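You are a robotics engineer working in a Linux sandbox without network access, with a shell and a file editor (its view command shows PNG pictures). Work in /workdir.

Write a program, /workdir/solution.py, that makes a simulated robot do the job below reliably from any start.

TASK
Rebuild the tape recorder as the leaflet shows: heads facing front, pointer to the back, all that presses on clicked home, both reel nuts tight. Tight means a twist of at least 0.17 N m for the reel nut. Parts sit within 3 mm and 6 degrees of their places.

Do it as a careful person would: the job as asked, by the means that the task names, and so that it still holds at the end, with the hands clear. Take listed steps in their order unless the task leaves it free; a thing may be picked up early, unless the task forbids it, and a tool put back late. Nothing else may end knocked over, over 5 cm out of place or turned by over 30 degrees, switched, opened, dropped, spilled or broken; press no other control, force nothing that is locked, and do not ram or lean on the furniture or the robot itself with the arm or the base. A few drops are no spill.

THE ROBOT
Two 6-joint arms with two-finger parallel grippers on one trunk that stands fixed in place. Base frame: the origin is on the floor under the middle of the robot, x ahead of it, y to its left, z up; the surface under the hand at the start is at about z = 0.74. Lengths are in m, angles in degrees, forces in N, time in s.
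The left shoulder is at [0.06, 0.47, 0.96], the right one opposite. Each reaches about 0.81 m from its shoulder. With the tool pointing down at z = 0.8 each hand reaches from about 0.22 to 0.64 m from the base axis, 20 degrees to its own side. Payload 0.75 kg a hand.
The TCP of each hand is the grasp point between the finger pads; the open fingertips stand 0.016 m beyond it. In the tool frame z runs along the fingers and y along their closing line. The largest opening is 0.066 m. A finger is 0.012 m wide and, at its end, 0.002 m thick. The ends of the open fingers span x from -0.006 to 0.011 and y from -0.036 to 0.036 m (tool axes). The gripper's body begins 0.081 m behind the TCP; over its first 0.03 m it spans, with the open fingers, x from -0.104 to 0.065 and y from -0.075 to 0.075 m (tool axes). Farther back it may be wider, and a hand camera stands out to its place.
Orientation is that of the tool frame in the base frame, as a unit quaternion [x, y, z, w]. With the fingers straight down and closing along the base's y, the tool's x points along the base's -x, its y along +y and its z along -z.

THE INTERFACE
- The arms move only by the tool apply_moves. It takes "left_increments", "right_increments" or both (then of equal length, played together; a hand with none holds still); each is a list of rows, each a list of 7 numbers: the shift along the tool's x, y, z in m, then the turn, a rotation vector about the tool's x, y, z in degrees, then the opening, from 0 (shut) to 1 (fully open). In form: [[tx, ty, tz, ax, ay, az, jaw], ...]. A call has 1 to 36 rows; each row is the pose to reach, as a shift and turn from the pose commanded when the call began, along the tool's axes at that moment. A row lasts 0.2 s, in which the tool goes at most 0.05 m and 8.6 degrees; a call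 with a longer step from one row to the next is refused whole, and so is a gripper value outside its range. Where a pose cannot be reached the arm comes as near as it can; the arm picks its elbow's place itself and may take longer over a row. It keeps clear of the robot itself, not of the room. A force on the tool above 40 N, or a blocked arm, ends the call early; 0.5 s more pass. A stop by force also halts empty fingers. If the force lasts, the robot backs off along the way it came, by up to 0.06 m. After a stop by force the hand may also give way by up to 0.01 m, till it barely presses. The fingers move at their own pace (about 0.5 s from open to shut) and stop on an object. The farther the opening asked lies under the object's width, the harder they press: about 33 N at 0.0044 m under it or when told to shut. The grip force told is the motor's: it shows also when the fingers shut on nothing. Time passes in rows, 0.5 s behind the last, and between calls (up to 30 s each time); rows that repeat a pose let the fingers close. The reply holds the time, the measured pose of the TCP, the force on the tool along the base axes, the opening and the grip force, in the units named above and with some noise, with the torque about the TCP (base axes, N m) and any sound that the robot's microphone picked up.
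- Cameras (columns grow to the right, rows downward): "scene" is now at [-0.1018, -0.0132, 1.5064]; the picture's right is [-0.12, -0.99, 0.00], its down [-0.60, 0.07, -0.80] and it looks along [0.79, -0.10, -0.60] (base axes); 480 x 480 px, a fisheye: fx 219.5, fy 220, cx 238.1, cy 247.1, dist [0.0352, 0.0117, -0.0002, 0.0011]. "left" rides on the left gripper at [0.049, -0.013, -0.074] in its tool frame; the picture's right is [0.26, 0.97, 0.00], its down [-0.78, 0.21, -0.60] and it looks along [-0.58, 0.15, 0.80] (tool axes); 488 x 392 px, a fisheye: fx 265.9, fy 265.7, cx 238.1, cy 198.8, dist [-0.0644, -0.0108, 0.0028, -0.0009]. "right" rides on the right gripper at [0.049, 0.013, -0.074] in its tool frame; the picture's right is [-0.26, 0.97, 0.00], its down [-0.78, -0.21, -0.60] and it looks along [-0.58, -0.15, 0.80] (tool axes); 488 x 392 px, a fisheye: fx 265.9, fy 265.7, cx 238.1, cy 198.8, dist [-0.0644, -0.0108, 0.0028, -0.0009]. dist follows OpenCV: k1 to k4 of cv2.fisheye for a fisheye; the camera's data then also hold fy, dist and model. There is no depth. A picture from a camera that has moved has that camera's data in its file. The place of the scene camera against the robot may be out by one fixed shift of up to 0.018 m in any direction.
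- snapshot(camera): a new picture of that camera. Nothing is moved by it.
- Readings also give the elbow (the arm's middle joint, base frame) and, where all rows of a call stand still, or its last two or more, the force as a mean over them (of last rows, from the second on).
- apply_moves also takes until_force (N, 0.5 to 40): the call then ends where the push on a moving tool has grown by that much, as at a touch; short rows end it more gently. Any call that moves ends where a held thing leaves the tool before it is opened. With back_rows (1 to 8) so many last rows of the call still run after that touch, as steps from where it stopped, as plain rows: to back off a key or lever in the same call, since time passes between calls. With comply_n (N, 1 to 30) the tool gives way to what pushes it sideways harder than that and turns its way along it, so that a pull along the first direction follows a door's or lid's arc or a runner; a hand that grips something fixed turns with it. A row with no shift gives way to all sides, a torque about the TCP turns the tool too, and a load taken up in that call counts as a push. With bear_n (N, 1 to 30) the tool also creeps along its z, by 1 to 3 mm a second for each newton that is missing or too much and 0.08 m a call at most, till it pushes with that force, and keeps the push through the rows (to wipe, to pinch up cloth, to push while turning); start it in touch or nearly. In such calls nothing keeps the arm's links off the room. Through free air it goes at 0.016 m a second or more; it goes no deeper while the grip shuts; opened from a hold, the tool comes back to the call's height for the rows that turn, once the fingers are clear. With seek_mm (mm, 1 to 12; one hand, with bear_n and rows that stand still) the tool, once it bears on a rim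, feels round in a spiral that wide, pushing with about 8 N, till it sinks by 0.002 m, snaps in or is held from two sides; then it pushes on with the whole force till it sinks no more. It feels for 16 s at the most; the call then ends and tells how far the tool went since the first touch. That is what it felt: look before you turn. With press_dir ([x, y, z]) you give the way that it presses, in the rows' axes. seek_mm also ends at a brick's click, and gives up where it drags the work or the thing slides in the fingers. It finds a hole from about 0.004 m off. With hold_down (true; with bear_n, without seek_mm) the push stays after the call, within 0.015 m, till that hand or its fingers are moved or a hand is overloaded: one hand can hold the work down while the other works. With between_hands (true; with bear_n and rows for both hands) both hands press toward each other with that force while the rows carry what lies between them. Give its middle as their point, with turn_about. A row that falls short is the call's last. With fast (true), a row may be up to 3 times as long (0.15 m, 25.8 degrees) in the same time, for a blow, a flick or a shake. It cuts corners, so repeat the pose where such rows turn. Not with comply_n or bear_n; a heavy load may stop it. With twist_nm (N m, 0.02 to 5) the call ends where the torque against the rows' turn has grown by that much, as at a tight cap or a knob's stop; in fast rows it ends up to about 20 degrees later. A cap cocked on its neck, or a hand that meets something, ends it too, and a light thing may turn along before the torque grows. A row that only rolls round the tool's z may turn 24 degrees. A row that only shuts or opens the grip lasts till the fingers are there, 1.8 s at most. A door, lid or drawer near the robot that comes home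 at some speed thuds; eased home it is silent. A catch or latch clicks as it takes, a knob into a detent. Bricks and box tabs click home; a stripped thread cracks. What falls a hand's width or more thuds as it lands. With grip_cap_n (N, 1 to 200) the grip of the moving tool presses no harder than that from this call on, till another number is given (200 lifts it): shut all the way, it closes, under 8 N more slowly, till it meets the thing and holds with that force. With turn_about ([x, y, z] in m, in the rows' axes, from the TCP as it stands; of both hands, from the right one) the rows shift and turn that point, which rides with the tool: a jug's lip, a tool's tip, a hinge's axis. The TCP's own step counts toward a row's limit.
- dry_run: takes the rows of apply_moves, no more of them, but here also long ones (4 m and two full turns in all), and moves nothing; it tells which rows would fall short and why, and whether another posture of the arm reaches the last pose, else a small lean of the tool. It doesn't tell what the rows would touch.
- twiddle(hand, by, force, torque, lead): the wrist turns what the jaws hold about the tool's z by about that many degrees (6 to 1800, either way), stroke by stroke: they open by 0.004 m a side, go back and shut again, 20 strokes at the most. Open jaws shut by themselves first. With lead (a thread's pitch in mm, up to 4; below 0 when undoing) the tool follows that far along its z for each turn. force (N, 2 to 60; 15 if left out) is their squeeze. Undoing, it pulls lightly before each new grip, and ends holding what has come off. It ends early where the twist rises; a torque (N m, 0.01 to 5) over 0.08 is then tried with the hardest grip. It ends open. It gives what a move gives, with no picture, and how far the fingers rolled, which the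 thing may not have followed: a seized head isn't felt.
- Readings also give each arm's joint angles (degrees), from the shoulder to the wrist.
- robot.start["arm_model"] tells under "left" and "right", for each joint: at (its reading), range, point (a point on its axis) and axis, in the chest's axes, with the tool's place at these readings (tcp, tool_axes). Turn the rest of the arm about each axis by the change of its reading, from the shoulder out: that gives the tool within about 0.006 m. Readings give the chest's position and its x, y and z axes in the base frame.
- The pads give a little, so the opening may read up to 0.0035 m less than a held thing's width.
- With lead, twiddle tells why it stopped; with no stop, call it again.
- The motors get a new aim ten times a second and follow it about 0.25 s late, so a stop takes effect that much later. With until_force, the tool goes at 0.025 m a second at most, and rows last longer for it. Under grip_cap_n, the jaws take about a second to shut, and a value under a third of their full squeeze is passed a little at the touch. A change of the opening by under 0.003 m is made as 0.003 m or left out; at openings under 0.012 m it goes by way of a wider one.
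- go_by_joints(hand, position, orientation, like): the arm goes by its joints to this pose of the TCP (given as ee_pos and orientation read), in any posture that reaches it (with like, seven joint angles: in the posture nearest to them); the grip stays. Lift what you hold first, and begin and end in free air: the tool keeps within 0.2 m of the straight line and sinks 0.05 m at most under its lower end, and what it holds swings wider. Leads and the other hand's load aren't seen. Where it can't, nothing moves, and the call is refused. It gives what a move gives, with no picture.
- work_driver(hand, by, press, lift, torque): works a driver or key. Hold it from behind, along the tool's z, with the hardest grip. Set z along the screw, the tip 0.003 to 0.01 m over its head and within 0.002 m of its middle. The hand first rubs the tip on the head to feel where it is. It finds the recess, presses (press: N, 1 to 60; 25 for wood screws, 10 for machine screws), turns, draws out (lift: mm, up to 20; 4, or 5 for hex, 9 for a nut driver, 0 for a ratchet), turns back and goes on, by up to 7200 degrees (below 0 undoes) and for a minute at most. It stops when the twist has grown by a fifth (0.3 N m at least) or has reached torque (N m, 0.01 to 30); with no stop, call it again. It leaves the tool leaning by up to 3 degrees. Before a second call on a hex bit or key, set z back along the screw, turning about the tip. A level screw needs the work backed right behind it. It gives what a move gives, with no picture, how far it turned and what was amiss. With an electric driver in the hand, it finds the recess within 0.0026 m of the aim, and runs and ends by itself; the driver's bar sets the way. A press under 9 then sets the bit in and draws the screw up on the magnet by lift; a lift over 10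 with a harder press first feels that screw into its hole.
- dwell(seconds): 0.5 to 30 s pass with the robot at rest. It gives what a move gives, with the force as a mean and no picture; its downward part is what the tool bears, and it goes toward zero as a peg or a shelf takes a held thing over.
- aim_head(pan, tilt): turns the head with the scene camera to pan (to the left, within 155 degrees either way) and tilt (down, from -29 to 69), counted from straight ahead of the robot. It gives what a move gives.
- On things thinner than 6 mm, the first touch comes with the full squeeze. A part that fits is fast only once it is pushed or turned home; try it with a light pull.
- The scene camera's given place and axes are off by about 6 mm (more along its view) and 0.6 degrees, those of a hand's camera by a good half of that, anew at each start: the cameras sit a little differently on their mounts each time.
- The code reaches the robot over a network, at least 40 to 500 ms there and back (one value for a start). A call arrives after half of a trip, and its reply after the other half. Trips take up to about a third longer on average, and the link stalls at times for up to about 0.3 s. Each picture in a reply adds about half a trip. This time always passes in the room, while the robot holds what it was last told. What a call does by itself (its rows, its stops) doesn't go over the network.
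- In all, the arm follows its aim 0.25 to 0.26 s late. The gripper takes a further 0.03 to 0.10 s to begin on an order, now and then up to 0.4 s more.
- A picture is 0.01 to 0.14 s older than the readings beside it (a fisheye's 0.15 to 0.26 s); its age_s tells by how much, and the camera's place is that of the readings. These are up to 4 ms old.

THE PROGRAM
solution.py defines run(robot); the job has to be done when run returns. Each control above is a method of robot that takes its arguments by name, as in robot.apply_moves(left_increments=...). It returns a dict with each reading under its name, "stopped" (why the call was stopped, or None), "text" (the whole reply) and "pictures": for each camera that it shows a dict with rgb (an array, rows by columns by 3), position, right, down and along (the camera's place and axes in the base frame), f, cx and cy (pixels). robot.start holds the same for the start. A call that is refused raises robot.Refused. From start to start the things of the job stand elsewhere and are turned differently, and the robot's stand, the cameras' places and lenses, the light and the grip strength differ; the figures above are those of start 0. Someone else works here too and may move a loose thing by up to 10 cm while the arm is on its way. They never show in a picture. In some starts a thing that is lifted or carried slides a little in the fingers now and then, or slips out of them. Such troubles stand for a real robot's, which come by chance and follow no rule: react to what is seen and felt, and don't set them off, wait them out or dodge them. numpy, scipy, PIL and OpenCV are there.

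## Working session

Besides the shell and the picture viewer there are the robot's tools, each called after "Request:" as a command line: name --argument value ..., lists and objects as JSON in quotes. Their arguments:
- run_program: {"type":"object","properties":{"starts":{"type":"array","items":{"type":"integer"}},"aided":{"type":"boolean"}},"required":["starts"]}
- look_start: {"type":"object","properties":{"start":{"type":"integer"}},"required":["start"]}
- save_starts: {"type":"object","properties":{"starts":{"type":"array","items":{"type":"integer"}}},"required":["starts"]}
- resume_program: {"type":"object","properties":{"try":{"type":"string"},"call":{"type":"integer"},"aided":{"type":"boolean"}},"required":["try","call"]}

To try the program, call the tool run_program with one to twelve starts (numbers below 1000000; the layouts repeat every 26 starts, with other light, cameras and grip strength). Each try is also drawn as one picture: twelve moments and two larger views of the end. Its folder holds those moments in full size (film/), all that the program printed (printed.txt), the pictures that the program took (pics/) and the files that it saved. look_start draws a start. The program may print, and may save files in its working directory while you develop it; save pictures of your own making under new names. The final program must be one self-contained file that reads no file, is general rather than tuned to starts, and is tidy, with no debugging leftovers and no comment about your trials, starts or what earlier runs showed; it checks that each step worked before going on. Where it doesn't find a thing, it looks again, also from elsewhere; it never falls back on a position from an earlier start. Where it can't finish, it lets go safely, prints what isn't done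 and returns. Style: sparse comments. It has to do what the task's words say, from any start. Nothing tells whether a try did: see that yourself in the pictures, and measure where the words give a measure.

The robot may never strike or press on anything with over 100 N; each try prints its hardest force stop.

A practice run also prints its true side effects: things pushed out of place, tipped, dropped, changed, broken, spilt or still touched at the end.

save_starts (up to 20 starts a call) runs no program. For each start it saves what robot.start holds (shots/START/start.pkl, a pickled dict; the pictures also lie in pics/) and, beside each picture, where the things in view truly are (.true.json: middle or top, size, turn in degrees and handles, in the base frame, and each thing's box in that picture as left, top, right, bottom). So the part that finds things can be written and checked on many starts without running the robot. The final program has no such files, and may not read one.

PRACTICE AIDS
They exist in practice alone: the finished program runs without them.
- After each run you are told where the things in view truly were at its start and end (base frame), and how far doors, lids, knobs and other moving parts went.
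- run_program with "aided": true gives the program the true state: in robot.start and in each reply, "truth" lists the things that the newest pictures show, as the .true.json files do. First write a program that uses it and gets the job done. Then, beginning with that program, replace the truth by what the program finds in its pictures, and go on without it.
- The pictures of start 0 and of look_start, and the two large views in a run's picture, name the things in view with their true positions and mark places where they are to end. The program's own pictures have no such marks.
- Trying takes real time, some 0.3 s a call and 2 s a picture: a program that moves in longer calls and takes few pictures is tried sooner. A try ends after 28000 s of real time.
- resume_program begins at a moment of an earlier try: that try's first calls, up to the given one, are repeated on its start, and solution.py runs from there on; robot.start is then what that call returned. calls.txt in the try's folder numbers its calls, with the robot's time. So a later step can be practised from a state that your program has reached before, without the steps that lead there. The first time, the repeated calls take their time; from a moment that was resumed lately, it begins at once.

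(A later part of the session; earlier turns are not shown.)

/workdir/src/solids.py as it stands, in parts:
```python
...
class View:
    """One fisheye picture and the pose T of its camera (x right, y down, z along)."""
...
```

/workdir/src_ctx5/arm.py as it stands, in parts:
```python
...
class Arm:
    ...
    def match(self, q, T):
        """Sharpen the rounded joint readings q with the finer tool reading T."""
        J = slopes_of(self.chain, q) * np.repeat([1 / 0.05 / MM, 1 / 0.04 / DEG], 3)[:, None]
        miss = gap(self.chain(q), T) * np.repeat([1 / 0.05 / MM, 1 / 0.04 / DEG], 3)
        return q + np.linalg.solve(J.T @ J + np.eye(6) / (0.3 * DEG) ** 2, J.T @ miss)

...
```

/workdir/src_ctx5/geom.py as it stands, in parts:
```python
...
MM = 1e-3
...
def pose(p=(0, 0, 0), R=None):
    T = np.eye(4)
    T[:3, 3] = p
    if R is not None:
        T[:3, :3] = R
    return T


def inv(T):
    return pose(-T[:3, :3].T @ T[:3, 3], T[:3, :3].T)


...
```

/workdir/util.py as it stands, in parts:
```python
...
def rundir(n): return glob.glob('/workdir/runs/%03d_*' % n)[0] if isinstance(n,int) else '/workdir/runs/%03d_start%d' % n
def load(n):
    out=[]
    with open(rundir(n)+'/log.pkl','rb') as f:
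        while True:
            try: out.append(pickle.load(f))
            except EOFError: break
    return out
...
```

```bash
cd /workdir; cat > t1.py <<'E'
from t_tr import *
allr=[]
for s in (54,38,52,28,26,13):
    run=(10,s); corr={}
    for l in open(rundir(run)+'/out.txt'):
        m=re.match(r'(\d+) look . sup (\S+) corr \[(.*)\]',l)
        if m: corr[int(m.group(1))]=np.array(m.group(3).split(),float)
    L=load(run); st=L[0][3]; last=None; R=[]
    tm={n:inv(pose(st[n+'_ee_pos'],Rotation.from_quat(st[n+'_orientation']).as_matrix()))@View(st['pictures'][n]).T for n in ('left','right')}
    for n,name,kw,res in L:
        if name=='apply_moves': last=res; lk=kw
        if name=='snapshot':
            c=kw['camera']; p=res['pictures'][c]
            T=pose(last[c+'_ee_pos'],Rotation.from_quat(last[c+'_orientation']).as_matrix())@tm[c]
            d=(View(p).T[:3,3]-T[:3,3])/MM
            if n>36 and n in corr:
                R.append((np.linalg.norm(d),np.linalg.norm(corr[n][:3])))
                if R[-1][1]>3.8 or R[-1][0]>1.5: print(s,n,'moved',d.round(1),'corr',corr[n],'age',p.get('age_s'),'rows',len(list(lk.values())[0]),res.get('t'),last['t'],[k for k in res if k!='pictures'][:4])
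    R=np.array(R); print(s,np.percentile(R,[50,90,100],axis=0).T)
E
python t1.py | cut -c1-220; grep -n "^11[0-2] \|^12[2-5] " runs/010_start54/out.txt | cut -c1-150
```

```text
54 37 moved [-0.5 -2.  -0.5] corr [-1.5  0.3 -0.3 -0.3  0.   0.3] age 0.252 rows 14 None 93.2 ['stopped', 'text', 'taken', 'truth']
54 40 moved [ 0.7 -1.5 -0.7] corr [ 0.1  2.8 -1.9 -0.2  0.6  0.3] age 0.226 rows 9 None 103.7 ['stopped', 'text', 'taken', 'truth']
54 80 moved [ 1.1  1.2 -0.2] corr [-1.6  2.7  0.7  0.5  0.3  0.5] age 0.199 rows 19 None 173.3 ['stopped', 'text', 'taken', 'truth']
54 87 moved [ 1.3  1.2 -0.3] corr [-2.2  1.2 -0.5  0.3 -0.2  0.1] age 0.204 rows 31 None 196.6 ['stopped', 'text', 'taken', 'truth']
54 91 moved [ 1.5  1.1 -0. ] corr [-1.7 -0.3 -1.   0.4 -0.  -0.1] age 0.215 rows 25 None 216.4 ['stopped', 'text', 'taken', 'truth']
54 95 moved [ 1.5  1.  -0.2] corr [-1.   0.3 -0.9  0.3 -0.2  0.1] age 0.199 rows 21 None 230.3 ['stopped', 'text', 'taken', 'truth']
54 99 moved [ 1.4  1.1 -0.2] corr [-1.6 -0.1 -0.3  0.1 -0.  -0.2] age 0.21 rows 19 None 246.8 ['stopped', 'text', 'taken', 'truth']
54 109 moved [ 1.3  1.  -0.3] corr [ 0.3  0.2 -0.6  0.1  0.1  0.1] age 0.198 rows 3 None 257.7 ['stopped', 'text', 'taken', 'truth']
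54 112 moved [ 0.9  1.9 -0.3] corr [-1.1 -1.7  5.1 -0.6 -0.9  0. ] age 0.216 rows 12 None 268.9 ['stopped', 'text', 'taken', 'truth']
54 125 moved [1.  2.2 0.1] corr [ 0.1  0.3 -4.2  0.5  0.8 -0. ] age 0.204 rows 1 None 285.1 ['stopped', 'text', 'taken', 'truth']
54 127 moved [0.7 1.7 0.1] corr [ 0.3  0.  -0.3  0.   0.1 -0.1] age 0.202 rows 6 None 287.2 ['stopped', 'text', 'taken', 'truth']
54 138 moved [0.8 1.9 0.2] corr [-0.2  0.1 -0.2  0.   0.  -0. ] age 0.213 rows 1 None 299.9 ['stopped', 'text', 'taken', 'truth']
54 140 moved [0.  2.  0.1] corr [ 1.3 -0.5 -0.1 -0.1  0.2 -0. ] age 0.189 rows 12 None 303.2 ['stopped', 'text', 'taken', 'truth']
54 144 moved [ 1.3  0.6 -0.4] corr [-1.3  0.3 -1.2  0.3  0.3 -0.1] age 0.193 rows 24 None 320.8 ['stopped', 'text', 'taken', 'truth']
54 156 moved [1.2 1.9 0. ] corr [-1.2 -1.7  0.3 -0.   0.3  0.1] age 0.195 rows 7 None 341.0 ['stopped', 'text', 'taken', 'truth']
54 169 moved [ 0.7  1.9 -0. ] corr [ 0.8  0.6  0.3 -0.1 -0.2  0. ] age 0.194 rows 1 None 357.7 ['stopped', 'text', 'taken', 'truth']
54 176 moved [ 0.7 -1.5 -0.2] corr [-0.3 -0.1 -0.4 -0.  -0.1 -0. ] age 0.242 rows 16 None 390.5 ['stopped', 'text', 'taken', 'truth']
54 185 moved [ 0.6 -1.5 -0.1] corr [ 0.1  0.1 -0.2  0.  -0.  -0. ] age 0.245 rows 3 None 400.6 ['stopped', 'text', 'taken', 'truth']
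54 187 moved [ 0.5 -1.7 -0.5] corr [-1.3  0.7  1.4  0.4 -0.1  0.3] age 0.243 rows 16 None 404.8 ['stopped', 'text', 'taken', 'truth']
54 197 moved [ 0.6 -1.7 -0.3] corr [-0.5 -0.1 -1.1 -0.1 -0.1 -0.1] age 0.25 rows 1 None 417.1 ['stopped', 'text', 'taken', 'truth']
54 [[1.63 2.11 2.39]
 [1.44 2.98 5.49]]
38 37 moved [-1.7 -1.   0.1] corr [ 2.5  2.3 -2.1  0.1 -0.2  0. ] age 0.202 rows 12 None 68.8 ['stopped', 'text', 'taken', 'truth']
38 39 moved [-1.7 -1.5  0. ] corr [ 0.7 -0.6  0.6 -0.5  0.7 -0.1] age 0.188 rows 10 None 73.4 ['stopped', 'text', 'taken', 'truth']
38 94 moved [-0.7  1.3 -0.2] corr [ 2.   1.9  4.2 -0.4  0.8 -0.2] age 0.227 rows 23 None 226.3 ['stopped', 'text', 'taken', 'truth']
38 145 moved [ 0.8 -2.  -0.5] corr [-2.7 -0.2 -1.1 -0.2  0.2 -0.1] age 0.175 rows 31 None 321.5 ['stopped', 'text', 'taken', 'truth']
38 149 moved [ 0.7 -2.5  0.2] corr [-1.1  0.9  0.5  0.3  0.1  0.1] age 0.201 rows 25 None 341.8 ['stopped', 'text', 'taken', 'truth']
38 157 moved [ 0.8 -2.6  0.3] corr [ 0.  -0.1  0.   0.1  0.1 -0.1] age 0.188 rows 3 None 353.1 ['stopped', 'text', 'taken', 'truth']
38 171 moved [-1.5 -0.3 -0. ] corr [ 1.1  0.3 -0.8  0.3 -0.3  0.1] age 0.178 rows 16 None 379.0 ['stopped', 'text', 'taken', 'truth']
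38 173 moved [-1.3 -0.7  0.2] corr [ 0.2  1.1 -1.9 -0.2 -0.2  0.2] age 0.184 rows 13 None 383.0 ['stopped', 'text', 'taken', 'truth']
38 175 moved [ 1.3 -1.2  0.1] corr [-1.2 -0.7  5.3 -0.   1.3 -0.5] age 0.195 rows 31 None 404.4 ['stopped', 'text', 'taken', 'truth']
38 185 moved [ 1.4 -1.1 -0.1] corr [-0.9 -0.1 -3.4  0.  -0.8  0.4] age 0.174 rows 26 None 422.0 ['stopped', 'text', 'taken', 'truth']
38 192 moved [ 1.1 -2.1  0. ] corr [-0.3  0.4 -0.5 -0.1  0.2  0. ] age 0.18 rows 6 None 432.3 ['stopped', 'text', 'taken', 'truth']
38 196 moved [ 1.2 -1.4  0.3] corr [-1.4  1.3  0.3  0.2  0.3  0. ] age 0.191 rows 24 None 448.4 ['stopped', 'text', 'taken', 'truth']
38 203 moved [ 1.2 -1.4  0.2] corr [ 0.2 -0.1  0.2 -0.  -0.   0.1] age 0.203 rows 3 None 458.1 ['stopped', 'text', 'taken', 'truth']
38 206 moved [ 0.2 -2.5 -0.2] corr [-0.6  0.7 -1.9  0.2  0.1  0.1] age 0.195 rows 10 None 469.7 ['stopped', 'text', 'taken', 'truth']
38 221 moved [ 0.3 -2.5  0.1] corr [ 0.1 -0.2 -0.2 -0.  -0.   0. ] age 0.195 rows 2 None 498.3 ['stopped', 'text', 'taken', 'truth']
38 234 moved [ 0.3 -2.5  0.2] corr [-0.3  0.1  0.2  0.  -0.  -0. ] age 0.191 rows 1 None 533.9 ['stopped', 'text', 'taken', 'truth']
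38 238 moved [1.1 1.8 0.2] corr [-2.9  0.  -1.3  0.5  0.1  0.2] age 0.235 rows 27 None 550.6 ['stopped', 'text', 'taken', 'truth']
38 241 moved [-0.3  2.1 -0.2] corr [ 1.1  0.  -0.2 -0.2  0.1  0.1] age 0.235 rows 29 None 566.4 ['stopped', 'text', 'taken', 'truth']
38 243 moved [ 0.6  2.4 -0. ] corr [0. 0. 0. 0. 0. 0.] age 0.216 rows 13 None 579.9 ['stopped', 'text', 'taken', 'truth']
38 251 moved [0.5 2.2 0.4] corr [0. 0. 0. 0. 0. 0.] age 0.21 rows 3 None 590.9 ['stopped', 'text', 'taken', 'truth']
38 253 moved [ 0.7  2.6 -0.3] corr [-1.2 -1.4  0.7  0.2 -0.1 -0.1] age 0.214 rows 20 None 596.4 ['stopped', 'text', 'taken', 'truth']
38 265 moved [0.8 2.4 0.2] corr [-0.2  0.1 -0.2  0.  -0.   0. ] age 0.236 rows 1 None 613.4 ['stopped', 'text', 'taken', 'truth']
38 267 moved [0.2 2.3 0.1] corr [ 0.3 -0.3  0.  -0.  -0.1 -0. ] age 0.23 rows 9 None 616.6 ['stopped', 'text', 'taken', 'truth']
38 277 moved [0.3 2.4 0.1] corr [-0.   0.1 -0.2 -0.   0.   0. ] age 0.228 rows 1 None 630.6 ['stopped', 'text', 'taken', 'truth']
38 [[1.48 2.51 2.73]
 [1.11 3.32 5.48]]
52 37 moved [ 0.5  1.7 -0.2] corr [-1.3  0.4  0.2  0.2 -0.  -0.1] age 0.242 rows 13 None 80.1 ['stopped', 'text', 'taken', 'truth']
52 39 moved [ 0.2  2.  -0.9] corr [ 0.6 -3.  -1.2 -0.6 -0.6  0.3] age 0.237 rows 11 None 84.5 ['stopped', 'text', 'taken', 'truth']
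52 52 moved [-1.9  0.7 -1.2] corr [ 1.3 -1.9  0.1 -0.  -0.2 -0.2] age 0.252 rows 30 None 119.1 ['stopped', 'text', 'taken', 'truth']
52 66 moved [-2.3  0.8 -0.7] corr [ 0.4  0.3  0.2 -0.  -0.   0. ] age 0.233 rows 1 None 146.0 ['stopped', 'text', 'taken', 'truth']
52 85 moved [-0.  -2.3 -0. ] corr [-1.7 -0.3 -2.6  0.4  0.6 -0.1] age 0.222 rows 13 None 193.4 ['stopped', 'text', 'taken', 'truth']
52 87 moved [-0.6 -0.4  0.1] corr [ 2.9 -1.2  3.1 -0.4 -0.5  0. ] age 0.22 rows 17 None 204.8 ['stopped', 'text', 'taken', 'truth']
52 151 moved [-1.8  0.1 -0.7] corr [ 0.6  0.3  0.9  0.2 -0.2  0.2] age 0.244 rows 23 None 346.1 ['stopped', 'text', 'taken', 'truth']
52 155 moved [-1.2  2.4 -0.9] corr [-0.1 -1.2  0.5 -0.2 -0.  -0.1] age 0.232 rows 22 None 366.9 ['stopped', 'text', 'taken', 'truth']
52 163 moved [-0.5  2.4 -0.8] corr [-0.  -0.1 -0.1 -0.   0.   0. ] age 0.259 rows 3 None 380.5 ['stopped', 'text', 'taken', 'truth']
52 166 moved [-2.1  0.7 -0.9] corr [ 0.8 -0.1  0.1  0.2 -0.2 -0.1] age 0.242 rows 12 None 394.2 ['stopped', 'text', 'taken', 'truth']
52 178 moved [-2.3  0.9 -0.4] corr [-0.1 -0.  -0.1  0.   0.  -0. ] age 0.247 rows 1 None 415.8 ['stopped', 'text', 'taken', 'truth']
52 [[1.14 2.47 2.82]
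 [1.02 3.27 4.41]]
28 37 moved [ 1.2 -1.2  0.4] corr [ 1.4  2.4 -1.6  0.1 -0.3  0. ] age 0.165 rows 10 None 66.1 ['stopped', 'text', 'taken', 'truth']
28 39 moved [1.4 0.2 1.2] corr [ 1.7 -1.3  0.4 -1.1  1.  -0.2] age 0.166 rows 10 None 70.6 ['stopped', 'text', 'taken', 'truth']
28 41 moved [ 1.9 -0.1  1. ] corr [-1.4 -2.3 -0.   0.7  0.3  0.7] age 0.166 rows 13 None 104.2 ['stopped', 'text', 'taken', 'truth']
28 48 moved [1.7 0.5 1.1] corr [ 1.   1.9  0.3 -0.3  0.1 -0.5] age 0.179 rows 6 None 114.9 ['stopped', 'text', 'taken', 'truth']
28 50 moved [ 2.5 -0.1  0.8] corr [-2.7 -0.9  0.4  0.1  0.2  0.1] age 0.194 rows 12 None 119.3 ['stopped', 'text', 'taken', 'truth']
28 60 moved [ 1.9 -0.2  1. ] corr [-4.  -1.5  0.3  0.6  0.3  0. ] age 0.165 rows 28 None 173.6 ['stopped', 'text', 'taken', 'truth']
28 76 moved [ 2.3 -0.1  1. ] corr [-0.7 -0.4 -0.2  0.  -0.  -0. ] age 0.183 rows 2 None 205.2 ['stopped', 'text', 'taken', 'truth']
28 90 moved [ 2.2 -0.5  1. ] corr [ 0.3 -0.3 -0.2  0.1  0.   0. ] age 0.193 rows 1 None 232.4 ['stopped', 'text', 'taken', 'truth']
28 92 moved [ 1.4 -1.4  0.4] corr [ 0.4  1.2  0.9 -0.2 -0.2  0.1] age 0.166 rows 15 None 237.0 ['stopped', 'text', 'taken', 'truth']
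28 94 moved [ 1.7 -0.5  1.1] corr [ 0.1  0.3 -0.2 -0.1  0.1  0. ] age 0.167 rows 10 None 240.9 ['stopped', 'text', 'taken', 'truth']
28 124 moved [-2.4  0.7 -1.2] corr [-0.3 -1.3  2.4  0.   0.6  0. ] age 0.175 rows 15 None 329.3 ['stopped', 'text', 'taken', 'truth']
28 131 moved [ 1.9 -0.2  1. ] corr [-0.8 -0.4  0.3 -0.2  0.2 -0. ] age 0.175 rows 16 None 352.9 ['stopped', 'text', 'taken', 'truth']
28 133 moved [ 1.1 -1.2  0.6] corr [ 0.8  0.3 -0.1  0.2 -0.2 -0. ] age 0.193 rows 15 None 363.6 ['stopped', 'text', 'taken', 'truth']
28 183 moved [ 0.2  0.2 -0.5] corr [-1.7  1.2 -3.3 -0.  -1.3  0.1] age 0.16 rows 15 None 479.4 ['stopped', 'text', 'taken', 'truth']
28 281 moved [-0.5 -1.7 -0.1] corr [ 0.6  1.2 -0.  -0.   0.1  0.1] age 0.169 rows 14 None 683.0 ['stopped', 'text', 'taken', 'truth']
28 283 moved [-2.4 -1.  -1.8] corr [ 2.  -1.1  0.9  0.3  0.2 -0.1] age 0.163 rows 17 None 687.8 ['stopped', 'text', 'taken', 'truth']
28 285 moved [-0.5 -1.5 -0.3] corr [-1.6  0.8 -0.6 -0.3 -0.2  0.1] age 0.162 rows 17 None 698.4 ['stopped', 'text', 'taken', 'truth']
28 287 moved [-2.3 -1.6 -1.8] corr [ 2.  -1.3  0.4  0.3  0.3 -0.1] age 0.173 rows 17 None 703.2 ['stopped', 'text', 'taken', 'truth']
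28 289 moved [-1.2 -1.7 -0.3] corr [-1.2  1.3 -0.9 -0.3 -0.1  0. ] age 0.158 rows 11 None 714.3 ['stopped', 'text', 'taken', 'truth']
28 291 moved [-2.1 -0.9 -1.5] corr [ 0.6 -0.9  0.5  0.2  0.1 -0.1] age 0.158 rows 11 None 718.0 ['stopped', 'text', 'taken', 'truth']
28 293 moved [-1.1 -1.6 -0.2] corr [-0.6  0.9 -0.5 -0.2 -0.1  0.1] age 0.182 rows 11 None 724.3 ['stopped', 'text', 'taken', 'truth']
28 295 moved [-1.8 -1.6 -1.7] corr [ 1.  -1.2  0.4  0.2  0.2 -0. ] age 0.165 rows 11 None 728.1 ['stopped', 'text', 'taken', 'truth']
28 297 moved [-1.  -1.8 -0. ] corr [-0.9  1.2 -0.9 -0.2 -0.1  0. ] age 0.165 rows 11 None 739.8 ['stopped', 'text', 'taken', 'truth']
28 299 moved [-2.2 -1.6 -1.7] corr [ 0.7 -0.6  0.8  0.1  0.1 -0. ] age 0.169 rows 11 None 743.5 ['stopped', 'text', 'taken', 'truth']
28 301 moved [-1.1 -1.7  0. ] corr [-0.8  0.4 -0.5 -0.1 -0.   0. ] age 0.181 rows 11 None 751.7 ['stopped', 'text', 'taken', 'truth']
28 303 moved [-2.4 -1.4 -1.6] corr [ 1.1 -1.3  0.4  0.2  0.1 -0. ] age 0.173 rows 11 None 755.4 ['stopped', 'text', 'taken', 'truth']
28 305 moved [-0.9 -1.9  0.1] corr [-1.1  1.3 -0.7 -0.2 -0.  -0. ] age 0.167 rows 11 None 767.4 ['stopped', 'text', 'taken', 'truth']
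28 307 moved [-2.2 -1.3 -1.4] corr [ 0.6 -0.6  0.4  0.1  0.  -0. ] age 0.174 rows 11 None 771.1 ['stopped', 'text', 'taken', 'truth']
28 309 moved [-1.  -1.8 -0.2] corr [-0.5  0.6 -0.4 -0.1 -0.1  0.1] age 0.158 rows 11 None 778.6 ['stopped', 'text', 'taken', 'truth']
28 311 moved [-2.4 -0.9 -1.4] corr [ 0.7 -1.4  0.4  0.2  0.1 -0. ] age 0.182 rows 11 None 782.2 ['stopped', 'text', 'taken', 'truth']
28 313 moved [-0.9 -1.8 -0.2] corr [-0.9  1.3 -0.6 -0.1 -0.1  0. ] age 0.158 rows 11 None 792.7 ['stopped', 'text', 'taken', 'truth']
28 315 moved [-2.  -1.5 -1.7] corr [ 0.3 -0.6  0.6  0.1  0.  -0. ] age 0.168 rows 11 None 796.4 ['stopped', 'text', 'taken', 'truth']
28 317 moved [-1.3 -1.7  0. ] corr [ 0.   0.6 -0.4 -0.1 -0.   0. ] age 0.172 rows 11 None 804.1 ['stopped', 'text', 'taken', 'truth']
28 319 moved [-2.1 -1.3 -1.6] corr [ 0.6 -1.3  0.2  0.2  0.1 -0. ] age 0.156 rows 11 None 807.8 ['stopped', 'text', 'taken', 'truth']
28 321 moved [-1.2 -2.1 -0.2] corr [-0.7  1.5 -0.5 -0.2 -0.1  0. ] age 0.162 rows 11 None 817.3 ['stopped', 'text', 'taken', 'truth']
28 323 moved [-2.1 -1.6 -1.4] corr [ 0.3 -0.8  0.4  0.1  0.  -0. ] age 0.155 rows 11 None 821.0 ['stopped', 'text', 'taken', 'truth']
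28 325 moved [-1.1 -1.6  0.1] corr [-0.4  0.5 -0.4 -0.1 -0.   0. ] age 0.161 rows 11 None 829.1 ['stopped', 'text', 'taken', 'truth']
28 327 moved [-2.3 -1.4 -1.5] corr [ 0.6 -1.   0.4  0.1  0.1 -0. ] age 0.161 rows 11 None 832.8 ['stopped', 'text', 'taken', 'truth']
28 329 moved [-1.2 -2.   0. ] corr [-0.5  1.2 -0.7 -0.1 -0.1  0. ] age 0.173 rows 11 None 844.8 ['stopped', 'text', 'taken', 'truth']
28 331 moved [-2.2 -1.3 -1.5] corr [ 0.3 -1.   0.5  0.1  0.  -0.1] age 0.187 rows 11 None 849.0 ['stopped', 'text', 'taken', 'truth']
28 333 moved [-1.4 -1.6  0.1] corr [-0.4  0.6 -0.4 -0.1 -0.   0.1] age 0.161 rows 11 None 856.1 ['stopped', 'text', 'taken', 'truth']
28 335 moved [-1.9 -1.3 -1.6] corr [ 0.5 -1.   0.5  0.1  0.1 -0. ] age 0.158 rows 11 None 859.8 ['stopped', 'text', 'taken', 'truth']
28 337 moved [-0.9 -1.6 -0.1] corr [-0.6  0.9 -0.7 -0.1 -0.  -0. ] age 0.161 rows 11 None 870.6 ['stopped', 'text', 'taken', 'truth']
28 339 moved [-2.5 -1.2 -2. ] corr [ 0.5 -0.3  0.5  0.  -0.  -0. ] age 0.188 rows 11 None 874.3 ['stopped', 'text', 'taken', 'truth']
28 346 moved [-2.5 -0.8 -0.5] corr [ 2.1  0.  -0.3 -0.   0.  -0.1] age 0.159 rows 19 None 899.6 ['stopped', 'text', 'taken', 'truth']
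28 353 moved [-2.7 -1.1  0. ] corr [ 2.   0.2 -0.3  0.   0.  -0.1] age 0.182 rows 19 None 928.3 ['stopped', 'text', 'taken', 'truth']
28 358 moved [-0.5 -1.6 -0.2] corr [0.3 1.5 0.4 0.  0.1 0.1] age 0.16 rows 14 None 948.3 ['stopped', 'text', 'taken', 'truth']
28 360 moved [-2.8 -1.  -0.1] corr [ 2.2 -0.3 -0.5 -0.   0.  -0. ] age 0.173 rows 19 None 953.7 ['stopped', 'text', 'taken', 'truth']
28 365 moved [-0.2 -1.6 -0.1] corr [0.2 1.  0.2 0.  0.1 0.1] age 0.163 rows 14 None 974.1 ['stopped', 'text', 'taken', 'truth']
28 367 moved [-2.7 -1.2 -0. ] corr [ 2.3  0.1 -0.3 -0.   0.  -0.1] age 0.173 rows 19 None 979.5 ['stopped', 'text', 'taken', 'truth']
28 372 moved [-0.8 -1.7 -0.3] corr [0.7 1.3 0.6 0.  0.1 0.1] age 0.166 rows 15 None 1000.0 ['stopped', 'text', 'taken', 'truth']
28 374 moved [-2.9 -1.3 -0.3] corr [ 1.9  0.2 -0.5 -0.   0.  -0.1] age 0.176 rows 19 None 1005.3 ['stopped', 'text', 'taken', 'truth']
28 376 moved [-3.2 -1.1 -0.6] corr [-0.3 -0.5  0.5  0.1 -0.1 -0. ] age 0.165 rows 8 None 1018.5 ['stopped', 'text', 'taken', 'truth']
28 382 moved [-3.1 -1.  -0.6] corr [ 0.3  0.3 -0.3 -0.   0.  -0. ] age 0.161 rows 3 None 1026.6 ['stopped', 'text', 'taken', 'truth']
28 398 moved [-0.5  1.5 -0.3] corr [ 0.4 -0.3  0.   0.1  0.1 -0. ] age 0.168 rows 1 None 1056.3 ['stopped', 'text', 'taken', 'truth']
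28 417 moved [-0.9  1.5 -1.6] corr [ 0.6 -1.2  0.5  0.1 -0.2  0.1] age 0.177 rows 17 None 1087.5 ['stopped', 'text', 'taken', 'truth']
28 419 moved [-1.1  1.6 -1.3] corr [ 0.6  0.2 -0.3 -0.1  0.  -0.1] age 0.171 rows 7 None 1100.3 ['stopped', 'text', 'taken', 'truth']
28 425 moved [-2.5 -1.3  0.2] corr [ 1.8  0.2 -0.6  0.1  0.  -0.1] age 0.182 rows 17 None 1134.5 ['stopped', 'text', 'taken', 'truth']
< truncated lines 120-142 >
...truth']
28 531 moved [-0.6  1.2 -0.9] corr [ 1.8 -1.1  0.  -0.1  0.1 -0.1] age 0.16 rows 22 None 1510.8 ['stopped', 'text', 'taken', 'truth']
28 [[1.72 2.95 3.45]
 [1.58 2.64 4.28]]
26 37 moved [ 1.5 -0.2 -0. ] corr [-0.  -0.8  0.5 -0.3 -0.1  0. ] age 0.216 rows 8 None 69.0 ['stopped', 'text', 'taken', 'truth']
26 39 moved [1.7 0.7 0.8] corr [-0.8 -0.9 -2.7 -0.3  0.   0. ] age 0.225 rows 14 None 73.9 ['stopped', 'text', 'taken', 'truth']
26 49 moved [1.1 1.7 0.2] corr [-1.  -3.2 -0.3 -0.3  0.1 -0.2] age 0.24 rows 30 None 106.8 ['stopped', 'text', 'taken', 'truth']
26 65 moved [1.  2.  0.1] corr [-0.  -0.3  0.   0.   0.   0. ] age 0.237 rows 2 None 140.0 ['stopped', 'text', 'taken', 'truth']
26 79 moved [0.9 1.7 0.8] corr [-0.1  0.  -0.1  0.1 -0.   0. ] age 0.244 rows 1 None 167.9 ['stopped', 'text', 'taken', 'truth']
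26 81 moved [1.1 1.8 0.8] corr [-0.8  0.3 -0.8 -0.2  0.1  0.3] age 0.247 rows 15 None 172.6 ['stopped', 'text', 'taken', 'truth']
26 110 moved [ 1.7 -0.3  0.2] corr [-0.7  3.2 -0.1  0.5 -0.1 -0.1] age 0.243 rows 11 None 244.1 ['stopped', 'text', 'taken', 'truth']
26 126 moved [ 0.2  1.5 -0.1] corr [ 0.8 -1.9 -0.  -0.3 -0.2 -0.2] age 0.227 rows 28 None 291.8 ['stopped', 'text', 'taken', 'truth']
26 137 moved [0.4 1.6 0.3] corr [ 0.1 -0.  -0.1 -0.   0.   0. ] age 0.247 rows 1 None 311.4 ['stopped', 'text', 'taken', 'truth']
26 141 moved [ 2.1  0.1 -0.1] corr [-3.2  1.   1.  -0.2  0.5 -0.4] age 0.235 rows 19 None 322.4 ['stopped', 'text', 'taken', 'truth']
26 187 moved [0.3 1.6 0.1] corr [ 0.4 -2.4 -0.1 -0.4 -0.1 -0.1] age 0.241 rows 26 None 443.6 ['stopped', 'text', 'taken', 'truth']
26 202 moved [0.4 1.5 0.5] corr [-0.7 -0.8 -1.7 -0.  -0.  -0.1] age 0.22 rows 11 None 466.9 ['stopped', 'text', 'taken', 'truth']
26 210 moved [ 1.5  0.  -0.4] corr [-0.8 -0.4 -0.1 -0.   0.2 -0.1] age 0.24 rows 14 None 514.0 ['stopped', 'text', 'taken', 'truth']
26 219 moved [ 2.  -0.3  0.6] corr [ 0.   0.6  0.  -0.1  0.1 -0. ] age 0.227 rows 3 None 526.7 ['stopped', 'text', 'taken', 'truth']
26 288 moved [ 1.6 -0.5 -0.6] corr [-1.3 -0.7 -0.3 -0.  -0.1 -0. ] age 0.23 rows 16 None 689.2 ['stopped', 'text', 'taken', 'truth']
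26 325 moved [-1.5  0.4 -0.7] corr [ 1.   0.7 -0.1  0.1 -0.1  0.2] age 0.23 rows 21 None 771.8 ['stopped', 'text', 'taken', 'truth']
26 361 moved [-1.4  0.8 -0.6] corr [ 0.5  0.6  0.5  0.1 -0.3  0.1] age 0.224 rows 21 None 878.4 ['stopped', 'text', 'taken', 'truth']
26 365 moved [-1.4  0.4 -0.9] corr [ 0.6  0.6  0.5  0.  -0.3  0.1] age 0.223 rows 21 None 917.4 ['stopped', 'text', 'taken', 'truth']
26 369 moved [-1.3  0.5 -0.8] corr [-0.5  0.6  0.3  0.  -0.3  0.1] age 0.219 rows 21 None 947.4 ['stopped', 'text', 'taken', 'truth']
26 371 moved [-1.6  0.3 -0.3] corr [ 0.4  0.  -1.1  0.   0.1 -0.1] age 0.244 rows 8 None 976.5 ['stopped', 'text', 'taken', 'truth']
26 379 moved [-1.1  0.3 -1.1] corr [-0.5  0.2  0.2  0.1 -0.2  0.1] age 0.247 rows 7 None 1047.9 ['stopped', 'text', 'taken', 'truth']
26 385 moved [-1.4  0.2 -1. ] corr [ 0.5  0.3  0.3  0.  -0.2  0.1] age 0.228 rows 21 None 1084.2 ['stopped', 'text', 'taken', 'truth']
26 389 moved [-1.5  0.3 -1. ] corr [ 0.4  0.8  0.4 -0.1 -0.3  0.1] age 0.215 rows 21 None 1126.1 ['stopped', 'text', 'taken', 'truth']
26 393 moved [-1.3  0.5 -0.9] corr [ 0.7  0.5 -0.1 -0.  -0.1  0.1] age 0.237 rows 11 None 1165.2 ['stopped', 'text', 'taken', 'truth']
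26 409 moved [-0.9 -1.7 -0.2] corr [-1.9 -0.2 -1.   0.1 -0.4  0.7] age 0.235 rows 19 None 1286.6 ['stopped', 'text', 'taken', 'truth']
26 420 moved [-0.5 -1.6 -0.3] corr [-2.1 -0.5 -1.5  0.1 -0.5  0.7] age 0.245 rows 19 None 1330.8 ['stopped', 'text', 'taken', 'truth']
26 442 moved [-1.  -1.8 -0.1] corr [-0.6  1.8  1.4  0.1  0.7 -0.1] age 0.241 rows 2 None 1407.7 ['stopped', 'text', 'taken', 'truth']
26 449 moved [-0.7 -1.4  0.1] corr [-0.3 -0.5  0.1  0.1  0.   0. ] age 0.239 rows 8 None 1418.8 ['stopped', 'text', 'taken', 'truth']
26 451 moved [-0.5 -1.5 -0.3] corr [-0.2 -0.8  0.   0.1 -0.2  0.2] age 0.224 rows 16 None 1423.6 ['stopped', 'text', 'taken', 'truth']
26 469 moved [-1.6 -0.1 -0.8] corr [ 0.5  0.1  0.  -0.1  0.1 -0.2] age 0.248 rows 12 None 1471.6 ['stopped', 'text', 'taken', 'truth']
26 482 moved [-1.8 -1.2 -0.5] corr [ 0.8 -0.1  1.9  0.3 -0.2  0.3] age 0.227 rows 33 None 1532.2 ['stopped', 'text', 'taken', 'truth']
26 489 moved [-2.  -1.4 -0.9] corr [-0.1 -0.8 -1.8 -0.  -0.5  0.4] age 0.24 rows 6 None 1541.7 ['stopped', 'text', 'taken', 'truth']
26 492 moved [1.6 0.4 0.3] corr [-2.1 -0.4  1.5  0.   0.3  0.2] age 0.24 rows 20 None 1555.5 ['stopped', 'text', 'taken', 'truth']
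26 494 moved [ 2.1 -0.3  0.2] corr [-0.1  0.2  0.6 -0.  -0.1 -0. ] age 0.217 rows 7 None 1562.8 ['stopped', 'text', 'taken', 'truth']
26 496 moved [1.7 0.7 0.6] corr [ 1.   0.  -2.3 -0.3 -0.2 -0.1] age 0.233 rows 13 None 1567.0 ['stopped', 'text', 'taken', 'truth']
26 498 moved [1.2 1.7 0.3] corr [-0.8 -1.7  1.2  0.1  0.1 -0.3] age 0.246 rows 10 None 1577.3 ['stopped', 'text', 'taken', 'truth']
26 501 moved [-0.4 -1.7 -0.1] corr [-0.2  0.6  0.7 -0.2  0.8 -0.4] age 0.242 rows 20 None 1590.8 ['stopped', 'text', 'taken', 'truth']
26 503 moved [-1.2 -1.6 -0.6] corr [ 1.3 -0.3  0.8  0.2  0.2  0.1] age 0.225 rows 11 None 1617.0 ['stopped', 'text', 'taken', 'truth']
26 505 moved [-0.8 -1.7 -0. ] corr [-0.8  0.3 -1.2 -0.3 -0.1 -0.1] age 0.243 rows 11 None 1621.2 ['stopped', 'text', 'taken', 'truth']
26 521 moved [-0.2 -1.8 -0.5] corr [-0.9  1.   1.1  0.   0.2 -0.3] age 0.229 rows 21 None 1738.2 ['stopped', 'text', 'taken', 'truth']
26 524 moved [-0.5 -1.5 -0. ] corr [ 0.2 -0.4 -0.1  0.1 -0.   0. ] age 0.23 rows 8 None 1743.4 ['stopped', 'text', 'taken', 'truth']
26 528 moved [-2.   0.1 -0.6] corr [ 0.1 -0.7  0.2  0.4 -0.  -0.2] age 0.233 rows 19 None 1762.6 ['stopped', 'text', 'taken', 'truth']
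26 531 moved [-1.7  0.  -0.6] corr [-0.4  0.2  0.2 -0.1 -0.  -0. ] age 0.238 rows 8 None 1767.7 ['stopped', 'text', 'taken', 'truth']
26 535 moved [-1.4 -0.5  0.4] corr [ 0.9  0.2 -0.5  0.4 -0.2 -0.1] age 0.234 rows 27 None 1794.2 ['stopped', 'text', 'taken', 'truth']
26 538 moved [-2.  -0.3 -0.5] corr [-0.6  0.8  0.1 -0.1  0.1  0.2] age 0.243 rows 18 None 1801.3 ['stopped', 'text', 'taken', 'truth']
26 545 moved [-0.5 -1.6 -0.3] corr [ 0.1  0.7  0.2  0.1  0.  -0.1] age 0.239 rows 9 None 1829.3 ['stopped', 'text', 'taken', 'truth']
26 552 moved [-1.4  0.  -0.9] corr [ 0.5  0.7 -0.3 -0.   0.1 -0.1] age 0.225 rows 17 None 1851.8 ['stopped', 'text', 'taken', 'truth']
26 559 moved [-0.6 -1.6 -0. ] corr [-0.5  0.4 -0.4  0.2  0.  -0.2] age 0.245 rows 9 None 1877.7 ['stopped', 'text', 'taken', 'truth']
26 566 moved [-0.2 -1.8  0.3] corr [0.7 0.  0.8 0.2 0.1 0. ] age 0.225 rows 13 None 1903.0 ['stopped', 'text', 'taken', 'truth']
26 570 moved [-1.7 -1.3  0.1] corr [ 0.2  0.4 -0.1  0.4  0.2 -0.3] age 0.246 rows 32 None 1924.3 ['stopped', 'text', 'taken', 'truth']
26 573 moved [-0.9 -1.4  0.5] corr [-0.3 -1.1  0.3  0.1  0.1 -0.1] age 0.238 rows 11 None 1930.1 ['stopped', 'text', 'taken', 'truth']
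26 575 moved [-1.2 -1.7 -1. ] corr [-0.6  0.2  0.4 -0.3 -0.1  0.2] age 0.248 rows 16 None 1934.9 ['stopped', 'text', 'taken', 'truth']
26 577 moved [-1.5 -1.2 -0.1] corr [ 0.9  0.5 -0.4  0.1 -0.  -0.2] age 0.241 rows 22 None 1950.5 ['stopped', 'text', 'taken', 'truth']
26 [[1.25 2.04 2.55]
 [0.98 2.41 3.78]]
13 41 moved [ 0.8 -2.2 -0.3] corr [-2.2  0.5  0.8 -0.1 -0.1 -0.2] age 0.206 rows 25 None 110.8 ['stopped', 'text', 'taken', 'truth']
13 49 moved [ 1.4 -1.6 -0.3] corr [-0.2 -0.2  0.   0.   0.   0. ] age 0.187 rows 3 None 126.0 ['stopped', 'text', 'taken', 'truth']
13 51 moved [ 0.7 -1.7 -0.9] corr [ 0.1 -0.7  0.2 -0.2 -0.1  0.2] age 0.215 rows 17 None 132.8 ['stopped', 'text', 'taken', 'truth']
13 66 moved [ 1.  -1.6 -0.2] corr [-0.6  0.2 -0.2 -0.  -0.   0. ] age 0.212 rows 1 None 165.5 ['stopped', 'text', 'taken', 'truth']
13 68 moved [ 0.9 -1.4 -0.4] corr [-0.  -0.   0.4  0.2  0.2 -0.1] age 0.201 rows 14 None 170.7 ['stopped', 'text', 'taken', 'truth']
13 70 moved [ 0.5 -2.1 -0.7] corr [-0.2 -0.2 -0.7  0.1 -0.1 -0. ] age 0.189 rows 12 None 175.4 ['stopped', 'text', 'taken', 'truth']
13 90 moved [ 1.  -1.6 -0.4] corr [-1.2  0.9  0.6 -0.2  0.2  0. ] age 0.197 rows 19 None 230.6 ['stopped', 'text', 'taken', 'truth']
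13 102 moved [ 0.9 -1.5 -0.1] corr [-0.1 -0.   0.2  0.2  0.2 -0.1] age 0.198 rows 18 None 269.5 ['stopped', 'text', 'taken', 'truth']
13 104 moved [ 0.4 -1.7 -1. ] corr [ 0.8  0.1 -0.1 -0.1  0.1  0.1] age 0.2 rows 13 None 274.3 ['stopped', 'text', 'taken', 'truth']
13 138 moved [-1.2 -0.5 -0.9] corr [0. 0. 0. 0. 0. 0.] age 0.202 rows 5 None 365.4 ['stopped', 'text', 'taken', 'truth']
13 148 moved [ 0.7 -1.7 -0.3] corr [-0.3 -0.3  0.4 -0.1 -0.   0.2] age 0.198 rows 22 None 390.2 ['stopped', 'text', 'taken', 'truth']
13 162 moved [ 0.8 -1.8 -0.3] corr [-0.4  0.4  0.3  0.  -0.   0. ] age 0.19 rows 2 None 423.2 ['stopped', 'text', 'taken', 'truth']
13 176 moved [ 0.7 -1.6  0.3] corr [-0.2 -0.3 -0.3  0.  -0.   0.1] age 0.208 rows 1 None 453.4 ['stopped', 'text', 'taken', 'truth']
13 179 moved [ 1.4 -1.1 -0.5] corr [ 0.7 -0.2  0.7  0.   0.1 -0.1] age 0.185 rows 9 None 459.6 ['stopped', 'text', 'taken', 'truth']
13 198 moved [-0.4 -2.1 -0.7] corr [1.3 1.4 0.6 0.1 0.2 0.1] age 0.214 rows 28 None 567.9 ['stopped', 'text', 'taken', 'truth']
13 201 moved [-0.4  1.7  0.4] corr [ 2.4 -1.4 -1.2 -0.2 -0.1 -0.1] age 0.258 rows 21 None 582.5 ['stopped', 'text', 'taken', 'truth']
13 234 moved [-0.8  1.3  0.3] corr [ 2.2 -1.7 -1.7 -0.3  0.2  0. ] age 0.256 rows 22 None 775.7 ['stopped', 'text', 'taken', 'truth']
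13 243 moved [-0.7 -2.  -0.5] corr [ 1.6  0.4 -0.   0.1 -0.1  0.5] age 0.206 rows 22 None 835.8 ['stopped', 'text', 'taken', 'truth']
13 246 moved [ 1.7  0.8 -0.2] corr [-2.5  2.   1.5  0.  -0.3 -0.1] age 0.244 rows 14 None 849.7 ['stopped', 'text', 'taken', 'truth']
13 248 moved [-0.5  1.8  0.3] corr [ 1.  -1.8 -0.8 -0.  -0.   0.1] age 0.237 rows 34 None 861.7 ['stopped', 'text', 'taken', 'truth']
13 254 moved [-1.2 -0.9 -0.8] corr [-1.2  1.6  1.5 -0.   0.1  0. ] age 0.207 rows 1 None 891.0 ['stopped', 'text', 'taken', 'truth']
13 273 moved [1.1 1.9 0.1] corr [-0.1 -1.  -0.6  0.1  0.2  0.1] age 0.227 rows 16 None 960.0 ['stopped', 'text', 'taken', 'truth']
13 276 moved [-0.7 -0.4 -1.3] corr [-0.1 -1.8  0.4  0.1  0.2  0.2] age 0.187 rows 21 None 972.6 ['stopped', 'text', 'taken', 'truth']
13 278 moved [-0.9 -1.3 -0.6] corr [-0.4  0.3 -1.  -0.  -0.1 -0. ] age 0.207 rows 8 None 976.4 ['stopped', 'text', 'taken', 'truth']
13 287 moved [-0.9  1.3 -0. ] corr [-2.1 -2.9 -2.2  0.   0.2 -0. ] age 0.238 rows 21 None 1006.4 ['stopped', 'text', 'taken', 'truth']
13 294 moved [0.4 2.2 0.2] corr [-0.8 -2.3  1.9  0.2  0.3 -0.2] age 0.248 rows 3 None 1035.9 ['stopped', 'text', 'taken', 'truth']
13 296 moved [-0.3  1.8  0.4] corr [ 0.5 -0.4 -0.4  0.1 -0.1  0.1] age 0.251 rows 8 None 1039.7 ['stopped', 'text', 'taken', 'truth']
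13 298 moved [-0.4  1.9  0.1] corr [-0.2  0.7 -0.1 -0.  -0.  -0.1] age 0.256 rows 8 None 1047.5 ['stopped', 'text', 'taken', 'truth']
13 302 moved [ 1.2 -1.6 -0.5] corr [-0.9  0.9  0.2 -0.4 -0.1  0.1] age 0.208 rows 16 None 1063.2 ['stopped', 'text', 'taken', 'truth']
13 322 moved [ 1.2 -0.8 -0.3] corr [-1.2 -0.4  0.1 -0.1  0.1  0. ] age 0.206 rows 29 None 1161.4 ['stopped', 'text', 'taken', 'truth']
13 326 moved [ 0.7 -1.5 -0.7] corr [-1.8  0.1  0.  -0.3  0.1  0.1] age 0.21 rows 26 None 1183.4 ['stopped', 'text', 'taken', 'truth']
13 329 moved [ 1.1 -1.1 -0.4] corr [ 0.4 -0.7 -0.   0.1  0.1 -0. ] age 0.187 rows 9 None 1189.6 ['stopped', 'text', 'taken', 'truth']
13 333 moved [ 0.8 -1.7 -0.1] corr [-1.5  1.2 -0.5 -0.3  0.   0.1] age 0.216 rows 23 None 1207.7 ['stopped', 'text', 'taken', 'truth']
13 340 moved [ 0.9 -1.5 -0.6] corr [-1.6  1.3 -0.3 -0.3  0.   0.1] age 0.202 rows 23 None 1232.0 ['stopped', 'text', 'taken', 'truth']
13 343 moved [ 1.2 -0.9 -0.3] corr [ 0.7 -1.   0.1  0.1  0.1 -0. ] age 0.206 rows 10 None 1239.2 ['stopped', 'text', 'taken', 'truth']
13 356 moved [-1.2 -0.3 -0.9] corr [ 1.2  0.8 -0.2  0.1 -0.1 -0.1] age 0.215 rows 29 None 1316.2 ['stopped', 'text', 'taken', 'truth']
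13 368 moved [-1.2 -0.2 -0.9] corr [ 0.9  0.4 -0.1  0.1 -0.   0. ] age 0.185 rows 25 None 1414.1 ['stopped', 'text', 'taken', 'truth']
13 370 moved [ 1.2 -1.1 -0.4] corr [-1.1 -0.4  0.3 -0.1  0.1  0. ] age 0.188 rows 29 None 1442.9 ['stopped', 'text', 'taken', 'truth']
13 384 moved [-1.3 -0.1 -0.8] corr [1.3 1.  0.1 0.  0.  0. ] age 0.194 rows 21 None 1555.3 ['stopped', 'text', 'taken', 'truth']
13 388 moved [-1.4 -0.5 -0.6] corr [ 0.7  0.6 -0.6  0.1  0.1  0. ] age 0.199 rows 22 None 1588.1 ['stopped', 'text', 'taken', 'truth']
13 397 moved [-1.1  1.3 -0. ] corr [ 2.  -1.9 -1.2 -0.2  0.2 -0. ] age 0.247 rows 22 None 1664.2 ['stopped', 'text', 'taken', 'truth']
13 404 moved [ 0.9 -1.4 -0.1] corr [-0.7  2.   0.4 -0.4  0.3 -0.3] age 0.216 rows 16 None 1711.3 ['stopped', 'text', 'taken', 'truth']
13 406 moved [-0.7 -2.1 -0.6] corr [ 1.5 -0.   0.   0.2 -0.1  0.6] age 0.202 rows 22 None 1733.2 ['stopped', 'text', 'taken', 'truth']
13 411 moved [-0.7  1.6  0.2] corr [ 1.2 -1.9 -0.7 -0.  -0.   0. ] age 0.23 rows 34 None 1761.7 ['stopped', 'text', 'taken', 'truth']
13 417 moved [-1.  -1.1 -0.5] corr [-1.7  2.3  1.   0.  -0.1  0.1] age 0.198 rows 1 None 1791.9 ['stopped', 'text', 'taken', 'truth']
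13 419 moved [-1.4 -0.6 -0.7] corr [ 1.4 -0.4  0.3 -0.   0.3 -0.1] age 0.198 rows 11 None 1796.4 ['stopped', 'text', 'taken', 'truth']
13 422 moved [-0.9  1.3  0.1] corr [ 1.3 -0.3  0.2 -0.1  0.2 -0. ] age 0.243 rows 19 None 1815.7 ['stopped', 'text', 'taken', 'truth']
13 441 moved [-1.  -1.2 -0.5] corr [-0.3  0.2 -0.9 -0.  -0.1 -0.1] age 0.207 rows 8 None 1882.8 ['stopped', 'text', 'taken', 'truth']
13 450 moved [-0.6  1.  -0.4] corr [-1.9 -3.1 -1.5  0.1  0.1 -0.1] age 0.258 rows 21 None 1912.9 ['stopped', 'text', 'taken', 'truth']
13 459 moved [ 0.5 -2.2  0.3] corr [-0.5  1.7  0.9 -0.2  0.   0.1] age 0.191 rows 20 None 1948.7 ['stopped', 'text', 'taken', 'truth']
13 461 moved [-0.8 -1.6 -0.5] corr [ 0.7  0.2  0.3  0.2 -0.   0.1] age 0.208 rows 17 None 1969.5 ['stopped', 'text', 'taken', 'truth']
13 463 moved [-0.4 -2.3 -0.5] corr [-1.1 -0.8 -0.1  0.   0.   0. ] age 0.205 rows 9 None 1973.6 ['stopped', 'text', 'taken', 'truth']
13 467 moved [1.1 1.2 0. ] corr [-0.3 -1.  -0.   0.1  0.3 -0. ] age 0.246 rows 19 None 2010.3 ['stopped', 'text', 'taken', 'truth']
13 475 moved [-0.8  1.7  0.1] corr [-1.2 -2.1 -0.4  0.2 -0.   0.1] age 0.226 rows 17 None 2054.2 ['stopped', 'text', 'taken', 'truth']
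13 482 moved [-1.5 -1.1 -0.1] corr [ 1.9 -0.1 -0.6 -0.1  0.7 -0.1] age 0.19 rows 9 None 2085.6 ['stopped', 'text', 'taken', 'truth']
13 [[1.32 1.91 2.42]
 [1.34 2.55 4.2 ]]
120:111 t269 l travel miss [-1.8  0.3 -0.2 -0.   0.3  0.1] F [-14.  11.  -1.] open 52.9 
121:112 look l sup 0.73 corr [-1.1 -1.7  5.1 -0.6 -0.9  0. ]
130:125 look l sup 0.77 corr [ 0.1  0.3 -4.2  0.5  0.8 -0. ]
```

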